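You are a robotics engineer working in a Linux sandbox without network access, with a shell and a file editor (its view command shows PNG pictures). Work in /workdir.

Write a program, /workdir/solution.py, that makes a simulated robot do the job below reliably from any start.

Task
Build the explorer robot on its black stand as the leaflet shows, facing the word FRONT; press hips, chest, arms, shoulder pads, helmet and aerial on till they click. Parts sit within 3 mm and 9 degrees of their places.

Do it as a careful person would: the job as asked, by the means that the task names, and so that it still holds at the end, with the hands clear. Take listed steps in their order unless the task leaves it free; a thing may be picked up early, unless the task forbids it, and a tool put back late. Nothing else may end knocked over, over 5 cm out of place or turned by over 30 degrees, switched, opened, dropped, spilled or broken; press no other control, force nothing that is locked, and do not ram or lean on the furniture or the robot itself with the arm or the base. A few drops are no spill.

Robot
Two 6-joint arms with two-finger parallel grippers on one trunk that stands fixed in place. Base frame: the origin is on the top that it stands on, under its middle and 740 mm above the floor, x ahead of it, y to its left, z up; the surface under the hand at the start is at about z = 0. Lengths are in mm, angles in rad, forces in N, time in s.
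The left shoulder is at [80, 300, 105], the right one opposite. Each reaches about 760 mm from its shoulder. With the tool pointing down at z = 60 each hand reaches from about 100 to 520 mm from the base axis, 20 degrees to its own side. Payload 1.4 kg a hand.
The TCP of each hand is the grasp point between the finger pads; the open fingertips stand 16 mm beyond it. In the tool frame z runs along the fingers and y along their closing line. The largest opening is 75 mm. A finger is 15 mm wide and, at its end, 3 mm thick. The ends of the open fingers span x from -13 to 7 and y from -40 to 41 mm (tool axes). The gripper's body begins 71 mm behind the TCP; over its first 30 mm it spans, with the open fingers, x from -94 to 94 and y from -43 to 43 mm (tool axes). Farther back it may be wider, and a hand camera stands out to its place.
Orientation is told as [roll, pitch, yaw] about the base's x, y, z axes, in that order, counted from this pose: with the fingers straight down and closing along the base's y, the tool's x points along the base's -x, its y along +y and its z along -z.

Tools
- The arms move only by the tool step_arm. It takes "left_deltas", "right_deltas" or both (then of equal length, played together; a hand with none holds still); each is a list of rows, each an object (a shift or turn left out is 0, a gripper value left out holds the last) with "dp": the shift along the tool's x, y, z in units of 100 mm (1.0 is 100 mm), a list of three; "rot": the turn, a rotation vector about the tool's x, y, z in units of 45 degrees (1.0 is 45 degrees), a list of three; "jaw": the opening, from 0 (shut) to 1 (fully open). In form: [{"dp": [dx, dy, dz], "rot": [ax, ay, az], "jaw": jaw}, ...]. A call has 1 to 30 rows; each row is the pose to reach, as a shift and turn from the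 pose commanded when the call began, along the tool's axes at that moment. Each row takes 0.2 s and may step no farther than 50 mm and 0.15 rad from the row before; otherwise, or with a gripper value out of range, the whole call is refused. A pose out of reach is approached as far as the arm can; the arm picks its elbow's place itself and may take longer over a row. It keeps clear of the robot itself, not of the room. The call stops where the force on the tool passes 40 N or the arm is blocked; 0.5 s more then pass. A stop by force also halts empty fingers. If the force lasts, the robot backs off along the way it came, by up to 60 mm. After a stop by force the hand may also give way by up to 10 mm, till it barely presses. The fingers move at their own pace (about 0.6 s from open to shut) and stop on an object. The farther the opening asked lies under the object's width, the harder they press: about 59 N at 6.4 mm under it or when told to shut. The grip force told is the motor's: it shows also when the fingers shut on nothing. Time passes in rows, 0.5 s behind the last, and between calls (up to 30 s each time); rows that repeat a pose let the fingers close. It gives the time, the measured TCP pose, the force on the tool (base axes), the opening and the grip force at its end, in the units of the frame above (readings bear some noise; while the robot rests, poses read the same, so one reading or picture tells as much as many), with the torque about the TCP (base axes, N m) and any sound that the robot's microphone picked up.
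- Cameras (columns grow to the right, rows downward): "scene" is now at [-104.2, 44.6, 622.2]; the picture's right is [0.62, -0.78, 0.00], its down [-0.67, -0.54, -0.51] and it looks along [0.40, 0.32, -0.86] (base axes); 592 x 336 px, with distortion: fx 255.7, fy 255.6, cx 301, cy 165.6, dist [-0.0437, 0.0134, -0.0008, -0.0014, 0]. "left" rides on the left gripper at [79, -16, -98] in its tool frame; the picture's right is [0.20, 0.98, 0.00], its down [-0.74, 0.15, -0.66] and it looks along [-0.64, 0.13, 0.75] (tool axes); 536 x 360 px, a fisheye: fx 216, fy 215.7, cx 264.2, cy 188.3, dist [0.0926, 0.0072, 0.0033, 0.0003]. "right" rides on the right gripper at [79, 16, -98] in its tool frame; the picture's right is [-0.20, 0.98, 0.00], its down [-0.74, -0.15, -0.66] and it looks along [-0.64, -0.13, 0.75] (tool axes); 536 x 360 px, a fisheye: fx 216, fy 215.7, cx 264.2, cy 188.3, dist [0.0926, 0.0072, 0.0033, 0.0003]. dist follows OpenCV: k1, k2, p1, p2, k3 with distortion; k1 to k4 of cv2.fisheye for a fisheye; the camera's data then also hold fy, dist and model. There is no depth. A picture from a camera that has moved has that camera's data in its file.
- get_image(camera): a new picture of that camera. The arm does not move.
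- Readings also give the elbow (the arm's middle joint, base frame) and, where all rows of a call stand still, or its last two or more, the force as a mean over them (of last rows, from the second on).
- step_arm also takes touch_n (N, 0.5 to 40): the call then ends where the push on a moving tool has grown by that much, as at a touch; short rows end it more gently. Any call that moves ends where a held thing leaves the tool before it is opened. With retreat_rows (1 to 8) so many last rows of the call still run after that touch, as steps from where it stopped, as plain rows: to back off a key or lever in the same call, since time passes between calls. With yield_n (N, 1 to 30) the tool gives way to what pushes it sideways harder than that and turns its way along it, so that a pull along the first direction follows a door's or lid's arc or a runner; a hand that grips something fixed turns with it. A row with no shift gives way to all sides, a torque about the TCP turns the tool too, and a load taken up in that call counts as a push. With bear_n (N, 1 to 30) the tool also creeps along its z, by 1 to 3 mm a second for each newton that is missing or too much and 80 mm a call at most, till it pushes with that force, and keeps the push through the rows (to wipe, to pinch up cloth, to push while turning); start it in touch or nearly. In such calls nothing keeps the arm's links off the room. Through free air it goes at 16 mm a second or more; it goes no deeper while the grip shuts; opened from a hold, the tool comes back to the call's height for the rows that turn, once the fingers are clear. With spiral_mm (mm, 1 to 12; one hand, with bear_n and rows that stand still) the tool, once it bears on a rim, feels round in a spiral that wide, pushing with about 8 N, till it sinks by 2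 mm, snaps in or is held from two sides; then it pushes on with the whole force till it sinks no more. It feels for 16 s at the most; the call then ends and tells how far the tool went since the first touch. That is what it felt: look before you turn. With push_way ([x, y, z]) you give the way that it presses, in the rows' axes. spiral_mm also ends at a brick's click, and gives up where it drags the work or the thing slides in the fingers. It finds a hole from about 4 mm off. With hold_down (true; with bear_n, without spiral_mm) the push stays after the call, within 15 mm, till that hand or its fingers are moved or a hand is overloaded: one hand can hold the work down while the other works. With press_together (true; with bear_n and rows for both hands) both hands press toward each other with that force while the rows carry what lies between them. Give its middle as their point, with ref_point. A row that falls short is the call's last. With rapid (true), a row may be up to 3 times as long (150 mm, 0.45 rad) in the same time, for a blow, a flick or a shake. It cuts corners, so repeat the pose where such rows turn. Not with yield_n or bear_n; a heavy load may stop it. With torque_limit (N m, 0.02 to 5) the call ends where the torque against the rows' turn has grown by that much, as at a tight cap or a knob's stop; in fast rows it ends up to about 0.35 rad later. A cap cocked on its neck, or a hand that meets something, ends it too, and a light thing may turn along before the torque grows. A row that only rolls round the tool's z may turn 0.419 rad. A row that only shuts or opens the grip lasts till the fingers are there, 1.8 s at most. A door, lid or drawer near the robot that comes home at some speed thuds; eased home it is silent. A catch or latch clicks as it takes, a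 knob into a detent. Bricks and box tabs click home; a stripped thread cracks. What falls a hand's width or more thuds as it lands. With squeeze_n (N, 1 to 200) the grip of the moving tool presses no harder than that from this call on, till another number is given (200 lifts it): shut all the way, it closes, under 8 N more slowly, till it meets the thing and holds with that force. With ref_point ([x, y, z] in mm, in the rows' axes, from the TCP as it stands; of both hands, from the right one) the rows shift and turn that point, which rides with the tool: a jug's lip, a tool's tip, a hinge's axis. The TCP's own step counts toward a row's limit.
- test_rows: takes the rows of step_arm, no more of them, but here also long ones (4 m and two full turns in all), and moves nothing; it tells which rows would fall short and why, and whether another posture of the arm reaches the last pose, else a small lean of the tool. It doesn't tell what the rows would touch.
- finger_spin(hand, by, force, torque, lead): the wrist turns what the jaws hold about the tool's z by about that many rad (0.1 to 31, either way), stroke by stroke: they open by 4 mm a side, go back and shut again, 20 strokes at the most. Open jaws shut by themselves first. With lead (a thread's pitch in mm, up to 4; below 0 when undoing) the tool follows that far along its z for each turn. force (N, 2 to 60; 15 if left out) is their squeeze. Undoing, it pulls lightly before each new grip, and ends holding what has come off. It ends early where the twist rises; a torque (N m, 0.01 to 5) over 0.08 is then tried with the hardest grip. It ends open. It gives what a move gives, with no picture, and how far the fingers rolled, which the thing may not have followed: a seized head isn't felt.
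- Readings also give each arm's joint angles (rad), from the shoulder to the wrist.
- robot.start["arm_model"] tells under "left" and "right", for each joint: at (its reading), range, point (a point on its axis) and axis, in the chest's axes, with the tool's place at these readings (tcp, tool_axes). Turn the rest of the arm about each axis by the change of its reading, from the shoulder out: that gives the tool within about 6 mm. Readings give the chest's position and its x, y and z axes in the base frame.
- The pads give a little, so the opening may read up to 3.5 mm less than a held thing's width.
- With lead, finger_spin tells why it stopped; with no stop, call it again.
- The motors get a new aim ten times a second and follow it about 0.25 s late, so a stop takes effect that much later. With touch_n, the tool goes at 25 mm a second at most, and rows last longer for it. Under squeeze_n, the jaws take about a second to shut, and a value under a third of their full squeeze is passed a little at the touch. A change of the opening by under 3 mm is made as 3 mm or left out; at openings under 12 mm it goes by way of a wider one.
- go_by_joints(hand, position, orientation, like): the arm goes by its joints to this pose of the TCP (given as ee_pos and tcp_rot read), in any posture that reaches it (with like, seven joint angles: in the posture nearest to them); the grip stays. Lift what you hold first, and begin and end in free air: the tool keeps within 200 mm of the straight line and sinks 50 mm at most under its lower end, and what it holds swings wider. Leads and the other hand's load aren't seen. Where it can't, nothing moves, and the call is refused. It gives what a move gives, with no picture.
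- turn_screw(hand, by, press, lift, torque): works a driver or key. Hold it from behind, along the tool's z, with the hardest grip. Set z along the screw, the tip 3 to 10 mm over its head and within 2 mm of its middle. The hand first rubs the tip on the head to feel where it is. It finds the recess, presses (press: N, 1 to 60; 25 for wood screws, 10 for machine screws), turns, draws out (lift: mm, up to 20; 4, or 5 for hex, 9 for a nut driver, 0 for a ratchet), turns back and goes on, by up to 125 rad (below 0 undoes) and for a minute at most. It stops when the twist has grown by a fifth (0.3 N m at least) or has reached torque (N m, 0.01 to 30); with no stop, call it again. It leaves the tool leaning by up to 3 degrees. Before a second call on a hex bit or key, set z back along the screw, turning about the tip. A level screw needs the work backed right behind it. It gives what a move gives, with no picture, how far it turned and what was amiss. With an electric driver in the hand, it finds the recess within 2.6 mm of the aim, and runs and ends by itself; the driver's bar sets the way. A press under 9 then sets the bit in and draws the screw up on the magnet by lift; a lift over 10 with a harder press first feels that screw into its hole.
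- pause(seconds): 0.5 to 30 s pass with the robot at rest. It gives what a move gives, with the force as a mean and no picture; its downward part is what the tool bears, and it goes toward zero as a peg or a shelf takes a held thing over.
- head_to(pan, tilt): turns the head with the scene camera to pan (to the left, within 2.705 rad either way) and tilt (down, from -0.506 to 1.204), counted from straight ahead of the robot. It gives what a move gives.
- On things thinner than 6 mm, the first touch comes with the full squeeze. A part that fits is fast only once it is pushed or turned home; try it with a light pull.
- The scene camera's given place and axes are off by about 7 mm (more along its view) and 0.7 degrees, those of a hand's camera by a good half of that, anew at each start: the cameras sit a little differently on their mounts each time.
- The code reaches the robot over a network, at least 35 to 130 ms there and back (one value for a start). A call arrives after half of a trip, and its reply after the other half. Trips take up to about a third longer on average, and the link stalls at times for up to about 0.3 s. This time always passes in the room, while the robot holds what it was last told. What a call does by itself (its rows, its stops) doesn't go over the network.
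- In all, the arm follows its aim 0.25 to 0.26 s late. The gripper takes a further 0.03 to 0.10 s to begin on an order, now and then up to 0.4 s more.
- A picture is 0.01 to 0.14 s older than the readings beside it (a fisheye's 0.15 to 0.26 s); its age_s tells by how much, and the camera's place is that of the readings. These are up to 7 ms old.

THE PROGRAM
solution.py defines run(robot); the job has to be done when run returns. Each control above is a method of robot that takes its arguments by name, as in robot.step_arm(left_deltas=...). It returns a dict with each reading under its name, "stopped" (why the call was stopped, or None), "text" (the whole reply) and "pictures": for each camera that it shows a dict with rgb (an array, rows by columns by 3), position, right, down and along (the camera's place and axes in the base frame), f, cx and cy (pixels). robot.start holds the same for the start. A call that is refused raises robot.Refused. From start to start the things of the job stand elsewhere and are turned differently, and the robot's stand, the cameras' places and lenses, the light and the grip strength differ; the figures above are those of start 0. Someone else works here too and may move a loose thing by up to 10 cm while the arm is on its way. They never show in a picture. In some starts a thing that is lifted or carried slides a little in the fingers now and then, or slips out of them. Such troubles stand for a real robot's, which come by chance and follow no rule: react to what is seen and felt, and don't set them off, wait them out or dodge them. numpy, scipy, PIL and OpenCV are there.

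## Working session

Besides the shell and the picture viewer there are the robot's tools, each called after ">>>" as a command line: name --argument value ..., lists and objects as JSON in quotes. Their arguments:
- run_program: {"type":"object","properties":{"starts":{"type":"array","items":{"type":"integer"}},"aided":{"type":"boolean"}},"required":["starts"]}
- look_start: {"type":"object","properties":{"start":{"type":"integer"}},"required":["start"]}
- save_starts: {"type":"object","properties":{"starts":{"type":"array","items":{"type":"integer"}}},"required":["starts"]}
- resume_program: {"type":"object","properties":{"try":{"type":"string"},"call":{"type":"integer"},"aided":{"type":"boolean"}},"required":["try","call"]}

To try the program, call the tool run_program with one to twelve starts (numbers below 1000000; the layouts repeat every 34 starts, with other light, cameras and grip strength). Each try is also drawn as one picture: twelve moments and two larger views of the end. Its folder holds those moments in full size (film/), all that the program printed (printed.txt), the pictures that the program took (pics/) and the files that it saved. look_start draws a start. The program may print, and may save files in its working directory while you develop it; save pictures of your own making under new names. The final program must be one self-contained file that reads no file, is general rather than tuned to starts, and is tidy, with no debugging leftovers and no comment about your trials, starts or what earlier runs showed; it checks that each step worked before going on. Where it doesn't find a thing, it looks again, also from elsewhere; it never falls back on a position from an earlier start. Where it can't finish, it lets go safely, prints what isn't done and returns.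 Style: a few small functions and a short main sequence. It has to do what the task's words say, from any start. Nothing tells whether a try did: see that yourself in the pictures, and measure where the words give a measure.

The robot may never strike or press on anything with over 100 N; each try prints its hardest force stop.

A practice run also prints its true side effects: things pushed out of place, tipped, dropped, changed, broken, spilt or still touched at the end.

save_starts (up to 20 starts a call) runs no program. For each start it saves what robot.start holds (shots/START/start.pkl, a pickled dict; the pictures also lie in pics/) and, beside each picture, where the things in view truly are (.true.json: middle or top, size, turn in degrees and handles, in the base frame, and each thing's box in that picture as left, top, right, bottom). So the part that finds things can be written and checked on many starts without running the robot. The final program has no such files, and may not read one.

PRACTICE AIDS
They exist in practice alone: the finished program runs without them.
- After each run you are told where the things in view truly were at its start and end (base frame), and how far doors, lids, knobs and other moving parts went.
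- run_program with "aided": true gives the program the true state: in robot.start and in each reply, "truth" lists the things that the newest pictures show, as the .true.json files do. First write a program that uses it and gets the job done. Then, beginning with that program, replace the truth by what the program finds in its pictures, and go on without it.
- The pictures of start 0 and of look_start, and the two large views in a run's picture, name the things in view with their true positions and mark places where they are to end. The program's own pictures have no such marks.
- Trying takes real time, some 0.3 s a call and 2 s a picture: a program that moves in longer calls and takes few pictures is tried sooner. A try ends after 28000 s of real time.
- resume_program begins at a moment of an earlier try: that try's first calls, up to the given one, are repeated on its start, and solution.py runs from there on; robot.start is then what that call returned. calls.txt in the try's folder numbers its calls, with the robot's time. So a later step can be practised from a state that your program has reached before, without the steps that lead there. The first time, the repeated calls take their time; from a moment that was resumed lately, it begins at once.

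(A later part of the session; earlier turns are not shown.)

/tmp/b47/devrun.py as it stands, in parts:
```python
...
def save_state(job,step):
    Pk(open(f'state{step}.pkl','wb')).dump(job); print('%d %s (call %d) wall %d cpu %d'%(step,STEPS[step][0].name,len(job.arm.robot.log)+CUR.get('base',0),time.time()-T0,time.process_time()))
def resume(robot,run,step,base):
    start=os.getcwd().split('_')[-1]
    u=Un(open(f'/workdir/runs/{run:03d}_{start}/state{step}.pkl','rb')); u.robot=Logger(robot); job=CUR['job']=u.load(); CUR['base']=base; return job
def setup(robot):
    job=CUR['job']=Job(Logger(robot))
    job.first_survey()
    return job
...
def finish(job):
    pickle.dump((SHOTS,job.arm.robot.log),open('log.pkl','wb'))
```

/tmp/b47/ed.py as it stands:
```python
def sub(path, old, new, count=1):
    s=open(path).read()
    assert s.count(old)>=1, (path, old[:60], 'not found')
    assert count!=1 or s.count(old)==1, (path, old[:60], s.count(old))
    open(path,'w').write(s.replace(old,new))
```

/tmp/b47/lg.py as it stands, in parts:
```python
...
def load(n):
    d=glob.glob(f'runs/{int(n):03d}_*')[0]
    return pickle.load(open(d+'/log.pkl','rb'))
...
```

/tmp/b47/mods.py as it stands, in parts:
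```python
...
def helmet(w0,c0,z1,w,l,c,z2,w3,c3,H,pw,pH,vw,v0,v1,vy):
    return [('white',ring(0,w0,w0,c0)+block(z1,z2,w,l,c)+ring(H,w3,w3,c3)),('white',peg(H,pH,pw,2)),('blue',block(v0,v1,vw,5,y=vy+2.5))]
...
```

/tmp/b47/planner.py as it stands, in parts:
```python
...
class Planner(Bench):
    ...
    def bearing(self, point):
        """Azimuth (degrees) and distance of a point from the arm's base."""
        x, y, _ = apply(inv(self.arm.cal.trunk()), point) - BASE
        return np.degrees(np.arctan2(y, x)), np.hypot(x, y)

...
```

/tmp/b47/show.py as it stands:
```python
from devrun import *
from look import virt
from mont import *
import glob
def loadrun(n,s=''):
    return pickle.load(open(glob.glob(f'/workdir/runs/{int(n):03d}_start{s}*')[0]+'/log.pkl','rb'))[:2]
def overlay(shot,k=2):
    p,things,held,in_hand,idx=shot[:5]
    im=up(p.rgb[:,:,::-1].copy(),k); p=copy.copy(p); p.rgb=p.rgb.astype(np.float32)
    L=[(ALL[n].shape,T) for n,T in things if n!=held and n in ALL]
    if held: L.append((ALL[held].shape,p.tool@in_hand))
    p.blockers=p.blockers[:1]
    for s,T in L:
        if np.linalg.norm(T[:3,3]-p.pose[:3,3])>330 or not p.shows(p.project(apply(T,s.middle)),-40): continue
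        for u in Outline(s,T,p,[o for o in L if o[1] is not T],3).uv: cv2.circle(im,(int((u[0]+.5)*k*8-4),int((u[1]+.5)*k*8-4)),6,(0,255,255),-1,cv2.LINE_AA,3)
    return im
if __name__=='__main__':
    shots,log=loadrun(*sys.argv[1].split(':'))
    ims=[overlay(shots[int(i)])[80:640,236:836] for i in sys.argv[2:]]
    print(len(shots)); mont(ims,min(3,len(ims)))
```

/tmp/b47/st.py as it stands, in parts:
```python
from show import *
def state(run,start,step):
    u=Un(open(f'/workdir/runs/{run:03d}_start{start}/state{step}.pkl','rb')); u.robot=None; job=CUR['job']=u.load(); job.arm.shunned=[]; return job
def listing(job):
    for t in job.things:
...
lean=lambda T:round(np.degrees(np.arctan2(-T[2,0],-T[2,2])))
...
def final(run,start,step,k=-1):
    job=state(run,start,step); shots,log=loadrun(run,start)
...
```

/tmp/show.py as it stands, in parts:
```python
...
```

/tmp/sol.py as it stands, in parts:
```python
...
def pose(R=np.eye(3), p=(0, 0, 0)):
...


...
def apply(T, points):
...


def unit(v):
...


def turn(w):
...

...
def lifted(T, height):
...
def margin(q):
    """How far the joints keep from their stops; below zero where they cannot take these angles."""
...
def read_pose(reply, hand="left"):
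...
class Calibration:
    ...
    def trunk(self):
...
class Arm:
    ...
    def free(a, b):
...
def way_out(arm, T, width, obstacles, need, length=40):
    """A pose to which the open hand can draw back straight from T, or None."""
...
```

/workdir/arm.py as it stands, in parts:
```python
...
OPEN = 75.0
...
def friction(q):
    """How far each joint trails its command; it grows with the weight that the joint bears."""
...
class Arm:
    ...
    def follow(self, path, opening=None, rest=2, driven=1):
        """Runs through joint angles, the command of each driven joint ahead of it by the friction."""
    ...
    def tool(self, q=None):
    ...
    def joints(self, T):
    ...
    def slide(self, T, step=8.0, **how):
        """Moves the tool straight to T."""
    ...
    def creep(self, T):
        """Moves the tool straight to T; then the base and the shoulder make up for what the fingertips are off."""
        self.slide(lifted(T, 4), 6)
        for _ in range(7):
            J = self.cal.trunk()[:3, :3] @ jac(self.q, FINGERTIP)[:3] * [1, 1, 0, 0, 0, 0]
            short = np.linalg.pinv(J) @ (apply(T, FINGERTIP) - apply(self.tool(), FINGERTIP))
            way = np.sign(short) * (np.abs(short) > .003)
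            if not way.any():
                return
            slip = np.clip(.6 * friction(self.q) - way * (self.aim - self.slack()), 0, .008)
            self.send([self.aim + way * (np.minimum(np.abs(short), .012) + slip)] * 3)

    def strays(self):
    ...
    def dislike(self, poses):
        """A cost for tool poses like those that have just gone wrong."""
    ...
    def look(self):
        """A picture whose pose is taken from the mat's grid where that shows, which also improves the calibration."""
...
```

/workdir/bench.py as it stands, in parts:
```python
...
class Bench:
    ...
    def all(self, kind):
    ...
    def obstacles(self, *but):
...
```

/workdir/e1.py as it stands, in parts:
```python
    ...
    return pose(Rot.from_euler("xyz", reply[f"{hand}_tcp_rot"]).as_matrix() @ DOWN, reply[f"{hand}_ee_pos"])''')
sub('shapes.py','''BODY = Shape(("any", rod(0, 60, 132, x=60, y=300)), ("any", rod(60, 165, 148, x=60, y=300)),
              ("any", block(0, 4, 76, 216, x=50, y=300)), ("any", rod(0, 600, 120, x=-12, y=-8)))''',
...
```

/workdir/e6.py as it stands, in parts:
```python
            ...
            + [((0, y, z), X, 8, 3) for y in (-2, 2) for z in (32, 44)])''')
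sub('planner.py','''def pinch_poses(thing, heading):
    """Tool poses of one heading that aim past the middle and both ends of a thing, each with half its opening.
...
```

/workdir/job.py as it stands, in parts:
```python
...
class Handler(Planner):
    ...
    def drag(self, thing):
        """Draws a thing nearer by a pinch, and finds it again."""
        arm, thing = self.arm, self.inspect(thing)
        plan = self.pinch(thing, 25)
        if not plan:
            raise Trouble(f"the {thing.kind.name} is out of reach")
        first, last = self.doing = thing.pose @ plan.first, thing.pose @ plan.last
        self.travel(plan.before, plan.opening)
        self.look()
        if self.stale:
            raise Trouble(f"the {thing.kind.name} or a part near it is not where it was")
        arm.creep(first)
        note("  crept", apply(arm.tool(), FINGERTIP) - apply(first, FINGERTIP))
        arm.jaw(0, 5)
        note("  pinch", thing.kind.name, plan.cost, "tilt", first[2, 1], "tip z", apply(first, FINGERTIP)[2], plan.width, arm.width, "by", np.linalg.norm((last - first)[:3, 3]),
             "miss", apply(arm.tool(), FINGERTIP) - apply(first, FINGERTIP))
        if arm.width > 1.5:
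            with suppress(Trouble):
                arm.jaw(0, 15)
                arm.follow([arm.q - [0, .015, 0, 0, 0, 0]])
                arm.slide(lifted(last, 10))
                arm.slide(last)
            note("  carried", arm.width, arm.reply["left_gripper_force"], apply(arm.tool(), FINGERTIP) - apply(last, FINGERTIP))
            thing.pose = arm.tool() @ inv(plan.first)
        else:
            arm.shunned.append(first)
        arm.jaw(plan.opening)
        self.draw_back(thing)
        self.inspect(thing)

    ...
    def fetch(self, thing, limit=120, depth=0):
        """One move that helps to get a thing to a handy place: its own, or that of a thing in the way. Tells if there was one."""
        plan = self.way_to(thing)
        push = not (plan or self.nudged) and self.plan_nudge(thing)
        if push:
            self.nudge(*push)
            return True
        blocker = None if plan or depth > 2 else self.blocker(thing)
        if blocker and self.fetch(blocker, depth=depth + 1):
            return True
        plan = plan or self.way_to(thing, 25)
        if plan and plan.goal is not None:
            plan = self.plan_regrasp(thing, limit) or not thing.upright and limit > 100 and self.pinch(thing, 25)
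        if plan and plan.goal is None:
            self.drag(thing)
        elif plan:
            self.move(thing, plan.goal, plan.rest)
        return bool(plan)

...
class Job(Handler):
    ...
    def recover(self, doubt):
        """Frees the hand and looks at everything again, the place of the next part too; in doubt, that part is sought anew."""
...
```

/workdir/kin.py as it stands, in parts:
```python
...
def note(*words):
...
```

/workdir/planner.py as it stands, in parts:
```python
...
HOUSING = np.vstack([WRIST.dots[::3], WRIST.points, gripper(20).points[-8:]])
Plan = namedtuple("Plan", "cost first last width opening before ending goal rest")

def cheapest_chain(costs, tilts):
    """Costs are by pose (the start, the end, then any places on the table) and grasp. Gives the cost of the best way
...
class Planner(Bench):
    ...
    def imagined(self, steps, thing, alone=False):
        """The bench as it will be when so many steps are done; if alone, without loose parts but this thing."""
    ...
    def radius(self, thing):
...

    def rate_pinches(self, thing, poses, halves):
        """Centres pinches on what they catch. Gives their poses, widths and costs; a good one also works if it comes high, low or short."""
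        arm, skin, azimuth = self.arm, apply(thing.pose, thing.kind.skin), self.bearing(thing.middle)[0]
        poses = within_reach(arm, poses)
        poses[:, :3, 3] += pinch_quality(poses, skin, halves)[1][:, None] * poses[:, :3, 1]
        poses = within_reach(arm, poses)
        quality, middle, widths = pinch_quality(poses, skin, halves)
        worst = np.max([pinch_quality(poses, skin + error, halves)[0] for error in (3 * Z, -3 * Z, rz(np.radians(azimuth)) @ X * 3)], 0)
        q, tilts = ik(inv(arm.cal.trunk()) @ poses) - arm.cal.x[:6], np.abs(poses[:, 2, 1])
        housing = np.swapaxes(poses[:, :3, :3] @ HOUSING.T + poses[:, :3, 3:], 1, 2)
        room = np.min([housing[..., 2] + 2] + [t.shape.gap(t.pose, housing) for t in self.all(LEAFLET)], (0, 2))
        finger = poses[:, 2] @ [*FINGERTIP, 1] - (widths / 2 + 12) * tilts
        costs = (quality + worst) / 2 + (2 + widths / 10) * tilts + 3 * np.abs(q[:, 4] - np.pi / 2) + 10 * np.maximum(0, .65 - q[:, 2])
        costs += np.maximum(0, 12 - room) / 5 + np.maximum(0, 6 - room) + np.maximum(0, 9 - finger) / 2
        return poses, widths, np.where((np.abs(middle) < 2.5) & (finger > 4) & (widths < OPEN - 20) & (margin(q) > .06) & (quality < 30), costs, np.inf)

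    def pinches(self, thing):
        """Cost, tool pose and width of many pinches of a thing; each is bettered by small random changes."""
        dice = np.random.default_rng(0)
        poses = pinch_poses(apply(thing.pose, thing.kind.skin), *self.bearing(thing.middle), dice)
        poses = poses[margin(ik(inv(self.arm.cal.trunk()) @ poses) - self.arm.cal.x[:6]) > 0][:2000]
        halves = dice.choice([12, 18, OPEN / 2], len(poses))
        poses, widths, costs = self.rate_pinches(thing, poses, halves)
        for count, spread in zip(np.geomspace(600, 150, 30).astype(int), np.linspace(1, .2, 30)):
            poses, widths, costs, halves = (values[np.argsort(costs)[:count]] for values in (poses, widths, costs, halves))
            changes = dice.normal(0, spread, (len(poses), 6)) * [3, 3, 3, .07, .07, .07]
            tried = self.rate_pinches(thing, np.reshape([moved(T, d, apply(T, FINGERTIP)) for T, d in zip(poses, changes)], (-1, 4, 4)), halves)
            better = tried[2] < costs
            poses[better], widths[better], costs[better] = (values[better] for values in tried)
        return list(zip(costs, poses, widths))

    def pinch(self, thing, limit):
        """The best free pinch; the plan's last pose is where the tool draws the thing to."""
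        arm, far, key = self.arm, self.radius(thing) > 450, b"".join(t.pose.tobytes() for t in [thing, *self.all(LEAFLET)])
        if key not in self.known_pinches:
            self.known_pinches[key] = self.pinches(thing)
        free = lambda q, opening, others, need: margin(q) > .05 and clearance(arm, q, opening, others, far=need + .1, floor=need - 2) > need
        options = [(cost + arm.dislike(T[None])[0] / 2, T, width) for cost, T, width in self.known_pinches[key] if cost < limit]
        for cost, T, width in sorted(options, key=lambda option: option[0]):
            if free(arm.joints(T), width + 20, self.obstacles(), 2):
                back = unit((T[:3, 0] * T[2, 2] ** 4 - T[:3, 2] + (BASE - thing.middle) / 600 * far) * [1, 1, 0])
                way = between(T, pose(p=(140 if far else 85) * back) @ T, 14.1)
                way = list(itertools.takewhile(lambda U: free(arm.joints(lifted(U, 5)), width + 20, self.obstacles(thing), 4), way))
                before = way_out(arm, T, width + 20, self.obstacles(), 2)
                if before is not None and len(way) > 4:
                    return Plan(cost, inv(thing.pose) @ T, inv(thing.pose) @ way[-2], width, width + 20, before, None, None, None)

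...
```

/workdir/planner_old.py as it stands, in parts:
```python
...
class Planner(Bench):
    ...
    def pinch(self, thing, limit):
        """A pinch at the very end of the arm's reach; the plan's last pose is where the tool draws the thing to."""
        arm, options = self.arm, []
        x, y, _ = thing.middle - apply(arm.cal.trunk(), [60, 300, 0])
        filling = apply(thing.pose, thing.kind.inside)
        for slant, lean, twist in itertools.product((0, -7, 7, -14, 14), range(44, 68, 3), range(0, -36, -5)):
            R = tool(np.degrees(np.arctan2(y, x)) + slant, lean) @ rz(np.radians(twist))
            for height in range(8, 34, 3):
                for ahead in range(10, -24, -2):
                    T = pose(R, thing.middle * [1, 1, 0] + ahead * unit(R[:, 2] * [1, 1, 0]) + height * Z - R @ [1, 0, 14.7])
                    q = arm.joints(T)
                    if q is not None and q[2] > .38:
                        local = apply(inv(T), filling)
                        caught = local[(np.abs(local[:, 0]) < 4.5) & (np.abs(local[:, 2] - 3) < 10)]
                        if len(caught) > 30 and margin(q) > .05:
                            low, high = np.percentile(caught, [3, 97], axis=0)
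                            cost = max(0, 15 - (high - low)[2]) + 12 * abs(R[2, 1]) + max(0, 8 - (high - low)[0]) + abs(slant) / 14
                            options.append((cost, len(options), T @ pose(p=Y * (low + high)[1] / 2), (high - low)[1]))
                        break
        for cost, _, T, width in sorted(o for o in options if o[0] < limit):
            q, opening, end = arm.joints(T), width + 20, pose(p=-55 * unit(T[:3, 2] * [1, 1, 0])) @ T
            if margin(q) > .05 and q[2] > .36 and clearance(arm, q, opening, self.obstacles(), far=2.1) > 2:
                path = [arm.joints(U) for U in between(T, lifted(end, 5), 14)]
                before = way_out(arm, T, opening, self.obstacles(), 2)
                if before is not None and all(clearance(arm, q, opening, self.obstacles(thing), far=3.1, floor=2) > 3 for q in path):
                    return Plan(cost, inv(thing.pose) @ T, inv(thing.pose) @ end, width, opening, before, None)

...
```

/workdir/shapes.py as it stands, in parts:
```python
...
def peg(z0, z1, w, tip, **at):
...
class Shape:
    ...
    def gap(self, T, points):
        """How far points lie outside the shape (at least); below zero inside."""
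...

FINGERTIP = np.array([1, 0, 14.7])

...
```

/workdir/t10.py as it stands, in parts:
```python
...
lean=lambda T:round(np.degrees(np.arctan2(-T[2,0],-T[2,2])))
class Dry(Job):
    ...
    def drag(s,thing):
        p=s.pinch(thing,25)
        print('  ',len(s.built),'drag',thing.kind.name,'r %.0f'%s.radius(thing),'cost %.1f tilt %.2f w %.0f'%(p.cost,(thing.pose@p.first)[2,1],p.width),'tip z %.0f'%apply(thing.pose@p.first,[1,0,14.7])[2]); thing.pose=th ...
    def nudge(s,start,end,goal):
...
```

```bash
cd /workdir; export OMP_NUM_THREADS=1; cat > t117.py <<'EOF'
from st import *
rng=np.random.default_rng(0); n=600000
for z in (8,15,22,28,34,42,55,70):
    ang=rng.uniform((-30,-85,-125),(30,-35,125),(n,3)); P=np.tile(np.eye(4),(n,1,1))
    P[:,:3,:3]=Rot.from_euler('ZYZ',ang,degrees=True).as_matrix()@DOWN
    r=rng.uniform(680,800,n); tip=np.c_[60+r,np.full(n,300.),np.full(n,z)]
    P[:,:3,3]=tip-P[:,:3,:3]@FINGERTIP
    ok=(margin(ik(P))>.06); P,r,ang=P[ok],r[ok],ang[ok]
    ok=(P[:,2,:3]@HOUSING.T).min(1)+P[:,2,3]>3; P,r,ang=P[ok],r[ok],ang[ok]
    tilt=np.abs(P[:,2,1]); s=f'z {z}: '
    for t in (.1,.3,.5,.7,1):
        k=np.argmax(np.where(tilt<t,r,0)); s+=f' | t<{t}: {r[k]:.0f} lean {-ang[k,1]:.0f} sl {ang[k,0]:.0f} tw {ang[k,2]:.0f}'
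    print(s)
EOF
python3 t117.py; grep -B3 -A3 FAIL /tmp/dry/52:13.txt; grep "shoulder pad \[" /tmp/dry/52:13.txt; grep -h "helmet \[.*yaw" /tmp/dry/{51:0,52:9,52:12,56:22,57:28,57:31,57:25}.txt
```

```text
z 8:  | t<0.1: 692 lean 51 sl -1 tw -2 | t<0.3: 704 lean 54 sl 12 tw 19 | t<0.5: 723 lean 57 sl 11 tw 34 | t<0.7: 750 lean 65 sl 16 tw 50 | t<1: 764 lean 64 sl 9 tw 89
z 15:  | t<0.1: 699 lean 53 sl -3 tw 7 | t<0.3: 713 lean 57 sl 12 tw 21 | t<0.5: 733 lean 61 sl 6 tw 35 | t<0.7: 755 lean 68 sl 2 tw 49 | t<1: 774 lean 68 sl -19 tw -90
z 22:  | t<0.1: 709 lean 56 sl -7 tw 4 | t<0.3: 715 lean 58 sl -5 tw 20 | t<0.5: 736 lean 63 sl 15 tw 32 | t<0.7: 761 lean 70 sl 10 tw 47 | t<1: 780 lean 72 sl -13 tw -91
z 28:  | t<0.1: 714 lean 58 sl 3 tw -2 | t<0.3: 727 lean 61 sl 8 tw 17 | t<0.5: 744 lean 65 sl 12 tw 33 | t<0.7: 761 lean 71 sl 5 tw 46 | t<1: 785 lean 77 sl -19 tw -87
z 34:  | t<0.1: 723 lean 60 sl -2 tw -0 | t<0.3: 732 lean 63 sl 0 tw 19 | t<0.5: 746 lean 67 sl 15 tw 29 | t<0.7: 769 lean 74 sl 7 tw 46 | t<1: 789 lean 81 sl 12 tw 90
z 42:  | t<0.1: 731 lean 63 sl 2 tw 2 | t<0.3: 740 lean 66 sl -1 tw 17 | t<0.5: 752 lean 71 sl -5 tw 32 | t<0.7: 775 lean 78 sl 16 tw 46 | t<1: 790 lean 84 sl -15 tw -91
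z 55:  | t<0.1: 742 lean 67 sl -1 tw 5 | t<0.3: 753 lean 71 sl -2 tw 18 | t<0.5: 763 lean 75 sl 1 tw 31 | t<0.7: 780 lean 81 sl 5 tw 45 | t<1: 791 lean 84 sl -17 tw -96
z 70:  | t<0.1: 755 lean 74 sl -1 tw -6 | t<0.3: 765 lean 77 sl 8 tw 18 | t<0.5: 778 lean 81 sl 8 tw 30 | t<0.7: 785 lean 85 sl 9 tw 44 | t<1: 792 lean 84 sl 11 tw 111
   9 drag aerial r 727 cost 6.6 tilt 0.74 w 5 tip z 19
   9 move aerial [217. 429.] up [0. 0. 1.] cost 10.2 w 16 lean 44 44
   10 move left arm [428. 536.] up [0. 0. 1.] cost 1.0 w 35 lean 28 28
  FAIL 12 Trouble('the shoulder pad cannot be brought to its place')
   17 aerial cost 10.0 w 16 lean 44 at [ 6. -0. 20.] rel 0 yaw 46
     flag turn 0 rel -150 cost 3.8 [ 1. -1. 79.]

   shoulder pad [119. 199.  -0.] up [-0. -0.  1.] yaw -161 az/r -60 102
   shoulder pad [249.  61.   0.] up [-0. -0.  1.] yaw -137 az/r -52 289
   helmet [779. 479.   0.] up [ 0. -0.  1.] yaw -155 az/r 16 724
   helmet [779. 470.   0.] up [-0. -0.  1.] yaw -120 az/r 11 743
   helmet [733. 489.  -0.] up [-0.  0.  1.] yaw -120 az/r 16 697
   helmet [775. 372.   0.] up [ 0. -0.  1.] yaw -90 az/r 5 714
   helmet [740. 531.   0.] up [0. 0. 1.] yaw -131 az/r 20 712
   helmet [725. 500.  -0.] up [-0.  0.  1.] yaw -140 az/r 19 675
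   helmet [688. 586.   0.] up [0. 0. 1.] yaw -114 az/r 23 693
```

```bash
cd /workdir; export OMP_NUM_THREADS=1; python3 - <<'EOF'
from st import *
shots,log=loadrun(60,56)
for i,s in enumerate(shots):
    if 140<s[4]<200: print(i,s[4],s[0].tool[:3,3].round(),round(s[0].width))
for k in range(144,190):
    n,kw,r=log[k]
    if n=='step_arm': print(k,len(kw['left_deltas']),round(kw['left_deltas'][-1]['jaw']*75),kw.get('squeeze_n',''),np.delete(r['left_joint angles'],2),r['left_ee_pos'],r['left_width'],r['left_wrist_force'],r['stopped'] and r['stopped'][:50])
EOF
```

```text
35 144 [399. 244. 132.] 34
36 146 [668. 297. 114.] 75
37 148 [651. 444.  77.] 75
38 150 [723. 381.  52.] 48
39 160 [666. 290. 130.] 75
40 162 [646. 451.  86.] 75
41 164 [643. 303.  78.] 75
42 166 [657. 437.  86.] 75
43 168 [730. 374.  44.] 49
44 178 [405. 200. 202.] 75
45 180 [428. 308. 173.] 75
46 182 [532. 315. 203.] 75
47 184 [375. 193. 195.] 40
48 186 [324. 370. 194.] 75
49 188 [257. 275. 163.] 75
50 190 [280. 133. 172.] 75
51 192 [231.  73. 150.] 75
52 194 [103. 131. 158.] 5
53 196 [150. 179. 138.] 40
54 198 [224. 270. 120.] 5
144 27 75  [0.014 0.834 0.843 0.644 1.6   0.003] [671.4, 296.7, 119.7] 74.9 [-1.3, -0.2, 0.1] None
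146 7 75  [-0.222  0.944  0.745  0.726  1.606  0.007] [654.6, 440.2, 81.0] 74.9 [-3.1, -1.1, -0.6] None
148 16 48  [-0.14   0.915  1.175 -0.054  1.613  0.593] [726.8, 376.0, 56.3] 47.9 [-0.4, -0.1, 0.9] None
150 9 48  [-0.133  1.107  0.867  0.052  1.613  0.595] [761.8, 375.2, 43.6] 47.9 [-4.4, -0.5, -0.5] None
151 3 48  [-0.131  1.11   0.867  0.052  1.613  0.595] [761.6, 375.0, 40.7] 47.9 [-2.6, 0.1, -0.6] None
152 10 0 5 [-0.131  1.119  0.848  0.058  1.613  0.595] [763.7, 375.3, 42.9] 24.3 [-1.7, -0.3, 0.4] None
153 10 0 15 [-0.131  1.119  0.848  0.054  1.616  0.595] [764.3, 375.9, 43.9] 22.8 [-2.6, -0.1, 1.2] None
154 4 0  [-0.131  1.098  0.846  0.052  1.618  0.597] [765.5, 376.4, 58.3] 13.7 [2.7, 0.6, -0.2] stopped in row 4 (left hand): the held thing left 
156 2 48 200 [-0.133  1.1    0.848  0.052  1.618  0.595] [765.3, 377.0, 56.8] 47.5 [-0.7, -0.7, -0.4] None
157 8 48  [-0.131  0.894  1.178 -0.065  1.621  0.597] [729.4, 371.6, 70.3] 47.5 [1.8, 0.9, -0.4] None
158 20 75  [0.031 0.946 0.546 0.88  1.6   0.005] [668.9, 285.2, 135.1] 74.9 [-2.4, 0.3, -1.0] None
160 7 75  [-0.237  0.974  0.648  0.817  1.597  0.   ] [649.9, 447.0, 89.0] 74.9 [-1.4, -0.6, 1.2] None
162 7 75  [0.005 0.93  0.714 0.869 1.6   0.007] [646.0, 302.0, 83.8] 74.9 [1.6, -0.2, 0.2] None
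164 7 75  [-0.209  1.004  0.599  0.817  1.606  0.003] [660.8, 433.5, 90.3] 74.9 [-3.2, -0.1, -0.4] None
166 19 49  [-0.147  0.974  1.07   0.035  1.559  0.712] [734.2, 368.2, 48.9] 49.0 [0.5, -0.1, 1.4] None
168 9 49  [-0.141  1.19   0.698  0.176  1.553  0.717] [769.5, 369.0, 40.9] 49.0 [-4.4, -0.9, -0.6] None
169 3 49  [-0.141  1.19   0.696  0.176  1.553  0.717] [769.6, 368.8, 40.9] 49.0 [-2.8, -0.2, -0.1] None
170 3 49  [-0.141  1.199  0.693  0.18   1.553  0.723] [769.6, 368.4, 36.8] 49.0 [-2.5, -0.3, 0.7] None
171 10 0 5 [-0.14   1.204  0.668  0.166  1.555  0.728] [774.9, 368.9, 46.7] 6.5 [-0.1, 0.4, 2.8] stopped in row 6 (left hand): the held thing left 
173 2 18 200 [-0.141  1.203  0.67   0.162  1.553  0.728] [775.4, 369.8, 48.8] 18.2 [-1.2, -0.5, 0.3] None
174 7 18  [-0.145  0.967  1.061  0.012  1.545  0.73 ] [739.9, 365.6, 62.6] 18.2 [3.7, -0.3, -0.2] None
175 30 75  [ 0.279 -0.131  1.784  0.693  1.599  0.033] [421.6, 200.0, 206.8] 74.9 [1.0, -0.5, 1.6] None
176 3 75  [ 0.297 -0.164  1.803  0.724  1.606  0.005] [408.4, 199.7, 207.1] 74.9 [0.5, -0.3, 1.4] None
178 14 75  [-0.01   0.14   1.496  1.045  1.604 -0.002] [432.4, 309.4, 175.6] 74.9 [-0.4, -1.1, -0.5] None
180 9 75  [-0.012  0.361  1.18   0.909  1.646  0.054] [535.5, 316.4, 206.9] 74.9 [-1.7, 0.1, -0.3] None
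182 14 40  [ 0.415  0.211  1.292  1.384  1.681 -0.278] [378.6, 192.7, 199.0] 39.9 [1.2, -1.1, 1.0] None
184 16 75  [-0.307  0.058  1.47   1.436  1.52   0.093] [327.7, 371.6, 195.7] 74.9 [0.9, 0.0, 1.0] None
186 15 75  [ 0.22  -0.169  1.808  1.41   1.751  0.194] [262.7, 276.8, 166.3] 74.9 [1.0, -0.2, 0.5] None
188 14 75  [ 0.74   0.01   1.602  1.309  1.7   -0.14 ] [284.4, 131.9, 176.7] 74.9 [-0.4, 1.2, -0.7] None
```

```bash
cd /workdir; export OMP_NUM_THREADS=1; cat > t118.py <<'EOF'
from st import *
import glob
np.set_printoptions(precision=0,suppress=True,linewidth=200)
for f in sorted(glob.glob('runs/060*/log.pkl'))+sorted(glob.glob('runs/056*/log.pkl')):
    S,L=pickle.load(open(f,'rb')); T=None; prev=None
    for k,(name,kw,r) in enumerate(L):
        if name=='go_by_joints': T=pose(Rot.from_euler('xyz',kw['orientation']).as_matrix()@DOWN,kw['position'])
        if name=='step_arm' and T is not None:
            d=kw['left_deltas'][-1]; T=T@pose(turn(np.array(d['rot'])*np.pi/4),np.array(d['dp'])*100)
        if 'left_joint angles' not in r: continue
        q=np.delete(r['left_joint angles'],2); z=apply(read_pose(r),FINGERTIP)
        if name=='step_arm' and kw.get('squeeze_n')==5 and d['jaw']==0 and T is not None:
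            print(f[5:-8],k,'q3 %.2f'%q[2],'aim-q',(ik(T)-prev[0])[1:4]*1000,'dq',(q-prev[0])[1:4]*1000,'left',(ik(T)-q)[1:4]*1000,'fr',friction(q)[1:4]*1000,'dtip',z-prev[1],'w',r['left_width'],'prev call',len(L[k-1][1].get('left_deltas',[])))
        prev=q,z
EOF
python3 t118.py
```

```text
060_start56 152 q3 0.85 aim-q [ 31. -24.  17.] dq [  9. -19.   6.] left [22. -5. 11.] fr [29. 18. 17.] dtip [2. 0. 2.] w 24.3 prev call 3
060_start56 171 q3 0.67 aim-q [ 28. -24.  20.] dq [  5. -25. -14.] left [23.  1. 34.] fr [29. 18. 17.] dtip [ 6.  1. 10.] w 6.5 prev call 3
060_start56 214 q3 0.94 aim-q [10. -6.  1.] dq [ 0. -2. -2.] left [10. -4.  3.] fr [26. 17. 15.] dtip [ 0. -0.  0.] w 44.8 prev call 3
060_start56 250 q3 0.67 aim-q [23. -8.  6.] dq [  2.  -5. -16.] left [21. -3. 22.] fr [28. 17. 16.] dtip [ 4. -0.  5.] w 0.0 prev call 3
060_start56 269 q3 0.61 aim-q [10.  2. -4.] dq [  2.   0. -16.] left [ 8.  2. 12.] fr [29. 18. 17.] dtip [2. 1. 2.] w 0.0 prev call 3
060_start56 393 q3 0.73 aim-q [ 26. -20.  18.] dq [  6. -23.  19.] left [20.  3. -1.] fr [29. 18. 17.] dtip [1. 0. 1.] w 0.0 prev call 3
060_start56 531 q3 0.89 aim-q [ 11.  25. -23.] dq [0. 0. 0.] left [ 11.  25. -23.] fr [24. 15. 12.] dtip [ 0.  0. -0.] w 48.3 prev call 8
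060_start57 231 q3 0.50 aim-q [78. 11. 27.] dq [ 18. -19.  14.] left [60. 30. 13.] fr [30. 18. 17.] dtip [-0. -2. -7.] w 0.0 prev call 3
060_start57 249 q3 0.68 aim-q [-6.  4.  2.] dq [-2.  2. -2.] left [-4.  2.  4.] fr [30. 18. 17.] dtip [-0. -0. -0.] w 3.1 prev call 3
060_start57 274 q3 0.81 aim-q [30.  2. -3.] dq [1. 0. 1.] left [29.  2. -4.] fr [27. 17. 15.] dtip [ -0. -10.  -2.] w 47.2 prev call 3
060_start57 402 q3 0.48 aim-q [-18.  43. -14.] dq [ -5.  16. -23.] left [-13.  27.   9.] fr [29. 18. 16.] dtip [2. 1. 1.] w 38.8 prev call 3
060_start58 160 q3 1.05 aim-q [ 2. -6.  4.] dq [ 0. -3. -2.] left [ 2. -3.  6.] fr [27. 17. 16.] dtip [ 1. -0.  3.] w 32.8 prev call 3
060_start58 212 q3 0.51 aim-q [ 34. -14.   4.] dq [ 3. -3.  3.] left [ 31. -11.   1.] fr [30. 18. 17.] dtip [-0. -0. -0.] w 3.5 prev call 3
060_start58 231 q3 0.93 aim-q [17.  7. -2.] dq [ 2. -5.  5.] left [15. 12. -7.] fr [27. 17. 16.] dtip [ 0. -0.  0.] w 3.5 prev call 3
060_start59 179 q3 0.60 aim-q [ 30. -12.   8.] dq [ 5. -3.  2.] left [25. -9.  6.] fr [29. 17. 16.] dtip [-0. -0. -2.] w 39.1 prev call 3
060_start59 229 q3 0.70 aim-q [21. -7.  5.] dq [ 0.  0. -2.] left [21. -7.  7.] fr [27. 16. 14.] dtip [ 0. -1.  0.] w 45.2 prev call 3
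060_start59 264 q3 0.56 aim-q [22. -2.  2.] dq [-2.  5. -3.] left [24. -7.  5.] fr [30. 18. 17.] dtip [-0. -0. -1.] w 0.0 prev call 3
060_start59 279 q3 0.51 aim-q [ 33. -26.  18.] dq [  7. -16.  12.] left [ 26. -10.   6.] fr [30. 18. 18.] dtip [ 1. -1.  1.] w 3.5 prev call 3
060_start59 298 q3 0.77 aim-q [ 29. -23.  18.] dq [  6. -16.  12.] left [23. -7.  6.] fr [28. 17. 16.] dtip [ 0. -1.  1.] w 3.5 prev call 3
060_start60 285 q3 0.68 aim-q [27.  6. 28.] dq [ -3.  22. -20.] left [ 30. -16.  48.] fr [30. 18. 17.] dtip [-1.  0. -3.] w 4.6 prev call 3
060_start66 213 q3 0.58 aim-q [33.  0. 47.] dq [ -9.  23. -14.] left [ 42. -23.  61.] fr [29. 18. 16.] dtip [-1.  0. -1.] w 3.4 prev call 3
060_start66 233 q3 0.71 aim-q [27. -9. 15.] dq [-2.  6. -4.] left [ 29. -15.  19.] fr [28. 17. 16.] dtip [-0. -1. -0.] w 3.6 prev call 3
060_start66 385 q3 0.57 aim-q [14. 24. -6.] dq [-16.  35. -19.] left [ 30. -11.  13.] fr [28. 17. 15.] dtip [-1. -0. -1.] w 33.1 prev call 3
056_start22 148 q3 0.84 aim-q [ 28. -13.   9.] dq [  9. -19.   0.] left [19.  6.  9.] fr [29. 18. 17.] dtip [ 3. -0.  3.] w 25.2 prev call 3
056_start23 235 q3 0.45 aim-q [ -4.  32. -11.] dq [-5. 12. -7.] left [ 1. 20. -4.] fr [29. 18. 16.] dtip [-0. -0. -0.] w 38.9 prev call 14
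056_start24 530 q3 0.80 aim-q [ 19. -15.   9.] dq [ 2. -4.  4.] left [ 17. -11.   5.] fr [27. 17. 15.] dtip [ 0.  0. -0.] w 33.0 prev call 3
```

```bash
cd /workdir; export OMP_NUM_THREADS=1; tar czf /tmp/bk_060.tgz *.py *.sh; python3 - <<'EOF'
from ed import sub
sub('planner.py','''Plan = namedtuple("Plan", "cost first last width opening before ending goal rest")
''','''Plan = namedtuple("Plan", "cost first last width opening before ending goal rest")
Pinch = namedtuple("Pinch", "cost first last opening before sink")
''')
sub('planner.py','''        housing = np.swapaxes(poses[:, :3, :3] @ HOUSING.T + poses[:, :3, 3:], 1, 2)
        room = np.min([housing[..., 2] + 2] + [t.shape.gap(t.pose, housing) for t in self.all(LEAFLET)], (0, 2))
''','')
sub('planner.py','''        q, tilts = ik(inv(arm.cal.trunk()) @ poses) - arm.cal.x[:6], np.abs(poses[:, 2, 1])
''','''        tilts = np.abs(poses[:, 2, 1])
''')
sub('planner.py','''        costs = (quality + worst) / 2 + (2 + widths / 10) * tilts + 3 * np.abs(q[:, 4] - np.pi / 2) + 10 * np.maximum(0, .65 - q[:, 2])
        costs += np.maximum(0, 12 - room) / 5 + np.maximum(0, 6 - room) + np.maximum(0, 9 - finger) / 2
        return poses, widths, np.where((np.abs(middle) < 2.5) & (finger > 4) & (widths < OPEN - 20) & (margin(q) > .06) & (quality < 30), costs, np.inf)
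''','''        costs = (quality + worst) / 2 + (2 + widths / 10) * tilts + np.maximum(0, 9 - finger) / 2 + self.strain(poses)
        return poses, widths, np.where((np.abs(middle) < 2.5) & (finger > 4) & (widths < OPEN - 20) & (quality < 30), costs, np.inf)
''')
sub('planner.py','''    def rate_pinches(self, thing, poses, halves):
''','''    def strain(self, poses):
        """A cost for tool poses that stretch the arm, or bring the hand's housing near the table or the leaflet."""
        q = ik(inv(self.arm.cal.trunk()) @ poses) - self.arm.cal.x[:6]
        housing = np.swapaxes(poses[:, :3, :3] @ HOUSING.T + poses[:, :3, 3:], 1, 2)
        room = np.min([housing[..., 2] + 2] + [t.shape.gap(t.pose, housing) for t in self.all(LEAFLET)], (0, 2))
        costs = 3 * np.abs(q[:, 4] - np.pi / 2) + 10 * np.maximum(0, .65 - q[:, 2]) + np.maximum(0, 12 - room) / 5 + np.maximum(0, 6 - room)
        return np.where((margin(q) > .06) & (room > 2), costs, np.inf)

    def rate_pinches(self, thing, poses, halves):
''')
sub('planner.py','''        """Cost, tool pose and width of many pinches of a thing; each is bettered by small random changes."""''','''        """Cost, tool pose, opening and sink of many pinches of a thing; each is bettered by small random changes."""''')
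sub('planner.py','''        return list(zip(costs, poses, widths))
''','''        return [(cost, T, width + 20, 0) for cost, T, width in zip(costs, poses, widths)]

    def peg_pinches(self, helmet):
        """Pinches of a helmet's peg. The fingertips start above the crown and sink onto it, which sets their height."""
        azimuth, crown = self.bearing(helmet.middle)[0], apply(helmet.pose, 30 * Z)
        angles = list(itertools.product(azimuth + np.arange(-30, 31, 5), range(-74, -35), range(-48, 49, 3)))
        poses = np.tile(np.eye(4), (len(angles), 1, 1))
        poses[:, :3, :3] = Rot.from_euler("ZYZ", angles, degrees=True).as_matrix() @ DOWN
        tilts = np.abs(poses[:, 2, 1])
        poses[:, :3, 3] = crown + 5 * unit(poses[:, :3, 2] * [1, 1, 0]) + np.outer(2.5 + 10.5 * tilts, Z) - poses[:, :3, :3] @ CORNER
        sinks = 6 + 5 * tilts
        costs = 4 + 10 * tilts + self.strain(poses - np.multiply.outer(.8 * sinks, pose(p=Z) - np.eye(4)))
        return [(cost, T, 16, sink) for cost, T, sink in zip(costs, poses, sinks) if cost < 25]
''')
sub('planner.py','''            self.known_pinches[key] = self.pinches(thing)
''','''            self.known_pinches[key] = self.pinches(thing) + (self.peg_pinches(thing) if thing.kind is HELMET and thing.upright else [])
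''')
sub('planner.py','''        options = [(cost + arm.dislike(T[None])[0] / 2, T, width) for cost, T, width in self.known_pinches[key] if cost < limit]
        for cost, T, width in sorted(options, key=lambda option: option[0]):
            if free(arm.joints(T), width + 20, self.obstacles(), 2):''','''        options = [(cost + arm.dislike(T[None])[0] / 2, T, *rest) for cost, T, *rest in self.known_pinches[key] if cost < limit]
        for cost, T, opening, sink in sorted(options, key=lambda option: option[0])[:400]:
            if free(arm.joints(T), opening, self.obstacles(), 2):''')
sub('planner.py','free(arm.joints(lifted(U, 5)), width + 20, self.obstacles(thing), 4)','free(arm.joints(lifted(U, 5)), opening, self.obstacles(thing), 4)')
sub('planner.py','way_out(arm, T, width + 20, self.obstacles(), 2)','way_out(arm, T, opening, self.obstacles(), 2)')
sub('planner.py','return Plan(cost, inv(thing.pose) @ T, inv(thing.pose) @ way[-2], width, width + 20, before, None, None, None)','return Pinch(cost, inv(thing.pose) @ T, inv(thing.pose) @ way[-2], opening, before, sink)')
sub('shapes.py','FINGERTIP = np.array([1, 0, 14.7])','FINGERTIP, CORNER = np.array([1, 0, 14.7]), np.array([6.3, 0, 14.7])')
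sub('job.py','''        if plan and plan.goal is not None:
''','''        if isinstance(plan, Plan):
''')
sub('job.py','''        if plan and plan.goal is None:
''','''        if isinstance(plan, Pinch):
''')
sub('job.py','''        arm.creep(first)
        note("  crept", apply(arm.tool(), FINGERTIP) - apply(first, FINGERTIP))
''','''        arm.creep(first)
        note("  crept", apply(arm.tool(), FINGERTIP) - apply(first, FINGERTIP))
        if plan.sink:
            shoulder = arm.q[1] + plan.sink / self.radius(thing)
            arm.inch(lambda: (shoulder - arm.q[1]) * np.eye(6)[1])
            note("  sunk", apply(arm.tool(), FINGERTIP) - apply(first, FINGERTIP), arm.q[1] - shoulder)
            self.look()
''')
sub('job.py','plan.width, arm.width, "by"','plan.opening - 20, arm.width, "by"')
sub('job.py','''                arm.slide(last)
''','''                arm.slide(lifted(last, -plan.sink / 2))
''')
sub('job.py','''arm.follow([arm.q - [0, .015, 0, 0, 0, 0]])''','''arm.follow([arm.q - [0, .015 + plan.sink / 1000, 0, 0, 0, 0]])''')
sub('arm.py','''        self.slide(lifted(T, 4), 6)
        for _ in range(7):
            J = self.cal.trunk()[:3, :3] @ jac(self.q, FINGERTIP)[:3] * [1, 1, 0, 0, 0, 0]
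            short = np.linalg.pinv(J) @ (apply(T, FINGERTIP) - apply(self.tool(), FINGERTIP))
            way = np.sign(short) * (np.abs(short) > .003)
''','''        self.slide(lifted(T, 4), 6)
        J = self.cal.trunk()[:3, :3] @ jac(self.q, FINGERTIP)[:3] * [1, 1, 0, 0, 0, 0]
        self.inch(lambda: np.linalg.pinv(J) @ (apply(T, FINGERTIP) - apply(self.tool(), FINGERTIP)))

    def inch(self, lacking):
        """Works the joints through their friction, little by little, till they have turned by what lacking() tells."""
        for _ in range(7):
            short = lacking()
            way = np.sign(short) * (np.abs(short) > .003)
''')
sub('t10.py',"(p.cost,(thing.pose@p.first)[2,1],p.width),'tip","(p.cost,(thing.pose@p.first)[2,1],p.opening-20),'tip")
EOF
cat > t119.py <<'EOF'
from st import *
for rs in sys.argv[1:]:
    run,start=map(int,rs.split(':')); job=state(run,start,0); t=job.all(HELMET)[0]; job=job.imagined(6,t,True); t0=time.time()
    p=job.pinch(t,25); T=t.pose@p.first
    print(rs,'r %d'%job.radius(t),'cost %.1f tilt %.2f open %d sink %.1f lean %d'%(p.cost,T[2,1],p.opening,p.sink,lean(T)),job.arm.joints(T).round(2),'best peg %.1f'%min([c[0] for c in job.peg_pinches(t)]+[99]),'t %.1f'%(time.time()-t0))
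EOF
python3 t119.py 51:0 40:5 52:9 52:12 56:22 60:56 57:25 57:28 57:31
```

```text
51:0 r 724 cost 8.9 tilt -0.45 open 16 sink 8.3 lean 62 [-0.31  1.21  0.64  0.11  1.61  0.47] best peg 8.9 t 3.9
40:5 r 689 cost 3.0 tilt 0.01 open 52 sink 0.0 lean 51 [-0.26  1.23  0.52  0.58  1.43 -0.15] best peg 4.1 t 4.3
52:9 r 743 cost 10.7 tilt -0.63 open 16 sink 9.1 lean 64 [-0.22  1.26  0.64 -0.02  1.72  0.8 ] best peg 10.7 t 3.9
52:12 r 697 cost 4.5 tilt -0.00 open 16 sink 6.0 lean 58 [-0.28  1.17  0.61  0.27  1.58 -0.  ] best peg 4.5 t 3.0
56:22 r 714 cost 7.9 tilt -0.36 open 16 sink 7.8 lean 60 [-0.11  1.2   0.62  0.23  1.65  0.45] best peg 7.9 t 3.2
60:56 r 714 cost 7.9 tilt -0.36 open 16 sink 7.8 lean 60 [-0.11  1.2   0.62  0.23  1.65  0.45] best peg 7.9 t 4.0
57:25 r 693 cost 4.0 tilt -0.00 open 16 sink 6.0 lean 57 [-0.42  1.15  0.65  0.37  1.59 -0.  ] best peg 4.0 t 3.3
57:28 r 712 cost 7.5 tilt -0.32 open 16 sink 7.6 lean 60 [-0.37  1.18  0.64  0.21  1.58  0.32] best peg 7.5 t 3.9
57:31 r 675 cost 2.6 tilt 0.04 open 58 sink 0.0 lean 51 [-0.37  1.19  0.58  0.46  1.39 -0.27] best peg 4.1 t 3.2
```

```bash
cd /workdir; cat > solution.py <<'EOF'
import sys; sys.path.insert(0,'/workdir')
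from devrun import *
def run(robot):
    job=resume(robot,60,6,144); job.arm.balked=False
    try:
        job.drag(job.all(HELMET)[0]); t=job.all(HELMET)[0]; print(t.pose.round(2))
    except Exception: traceback.print_exc(file=sys.stdout)
    finish(job); print(' '*900)
EOF
```

```text
(no output)
```

>>> resume_program --try "060_start56" --call 144

```text
start 56: the program ran to its end; ended at 342 s after 23 calls; force stops 0; side effects: none; picture: runs/062_start56/film.png
truly, at the start (base frame, mm): purple boot middle [383.0, 368.0, 8.0], turned -119.0 degrees; white shin middle [500.0, 356.0, 22.0], turned -121.0 degrees; grey thigh middle [609.0, 298.0, 18.0], turned -174.0 degrees; purple boot middle [307.0, 354.0, 8.0], turned -117.0 degrees; white shin middle [321.0, 165.0, 22.0], turned -125.0 degrees; grey thigh middle [368.0, 112.0, 18.0], turned -107.0 degrees; black waist middle [588.0, 425.0, 8.0], turned -172.0 degrees; blue air tank middle [288.0, 124.0, 23.0], turned -165.0 degrees; blue air tank middle [260.0, 70.0, 23.0], turned -172.0 degrees; grey backpack middle [247.0, 146.0, 11.0], turned -132.0 degrees; flag middle [236.0, -78.0, 47.0], turned -135.0 degrees; yellow lantern middle [202.0, -21.0, 33.0], turned -135.0 degrees; white hip block middle [548.0, 498.0, 25.0], turned -104.0 degrees; purple chest middle [713.0, 266.0, 29.0], turned -119.0 degrees; white arm middle [452.0, 544.0, 38.0], turned -110.0 degrees; white arm middle [98.0, 116.0, 38.0], turned -140.0 degrees
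truly, at the end (base frame, mm): purple boot middle [441.0, 268.0, 24.0], turned -136.0 degrees; white shin middle [445.0, 263.0, 54.0], turned -135.0 degrees; grey thigh middle [417.0, 233.0, 94.0], turned 135.0 degrees; purple boot middle [411.0, 238.0, 24.0], turned -135.0 degrees; white shin middle [415.0, 234.0, 54.0], turned -135.0 degrees; grey thigh middle [446.0, 263.0, 94.0], turned -134.0 degrees; black waist middle [588.0, 425.0, 8.0], turned -172.0 degrees; blue air tank middle [288.0, 124.0, 23.0], turned -165.0 degrees; blue air tank middle [260.0, 70.0, 23.0], turned -172.0 degrees; grey backpack middle [247.0, 146.0, 11.0], turned -132.0 degrees; flag middle [236.0, -78.0, 47.0], turned -135.0 degrees; yellow lantern middle [202.0, -21.0, 33.0], turned -135.0 degrees; white hip block middle [548.0, 498.0, 25.0], turned -104.0 degrees; purple chest middle [713.0, 266.0, 29.0], turned -119.0 degrees; white arm middle [98.0, 116.0, 38.0], turned -140.0 degrees; orange shoulder pad middle [186.0, 239.0, 8.0], turned -128.0 degrees
found 23 missing [] [('helmet', 771.0, 375.0, [-0.0, -0.0, 1.0])]
  crept [ 0.62  0.17 -1.71]
  sunk [ 2.07  0.04 -2.51] -0.0
  pinch helmet 7.65 tilt -0.32 tip z 40.19 -4 5.7 by 126.0 miss [ 2.87  0.51 -1.94]
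  carried 4.9 16.4 [ 0.95 -1.35 -1.32]
found 23 missing [] [('helmet', 644.0, 358.0, [0.0, 0.0, 1.0])]
[[  0.08   1.    -0.   644.16]
 [ -1.     0.08   0.   357.98]
 [  0.     0.     1.     0.  ]
 [  0.     0.     0.     1.  ]]
```

```bash
cd /workdir; cat > solution.py <<'EOF'
import sys; sys.path.insert(0,'/workdir')
from devrun import *
def run(robot):
    job=setup(robot); save_state(job,0)
    for k in range(6):
        try:
            t=job.all(HELMET)[0]; print('r',job.radius(t),t.pose[2,:3])
            if job.radius(t)<660: break
            job.fetch(t)
        except Exception: traceback.print_exc(file=sys.stdout); job.recover(False)
    finish(job)
EOF
```

```text
(no output)
```

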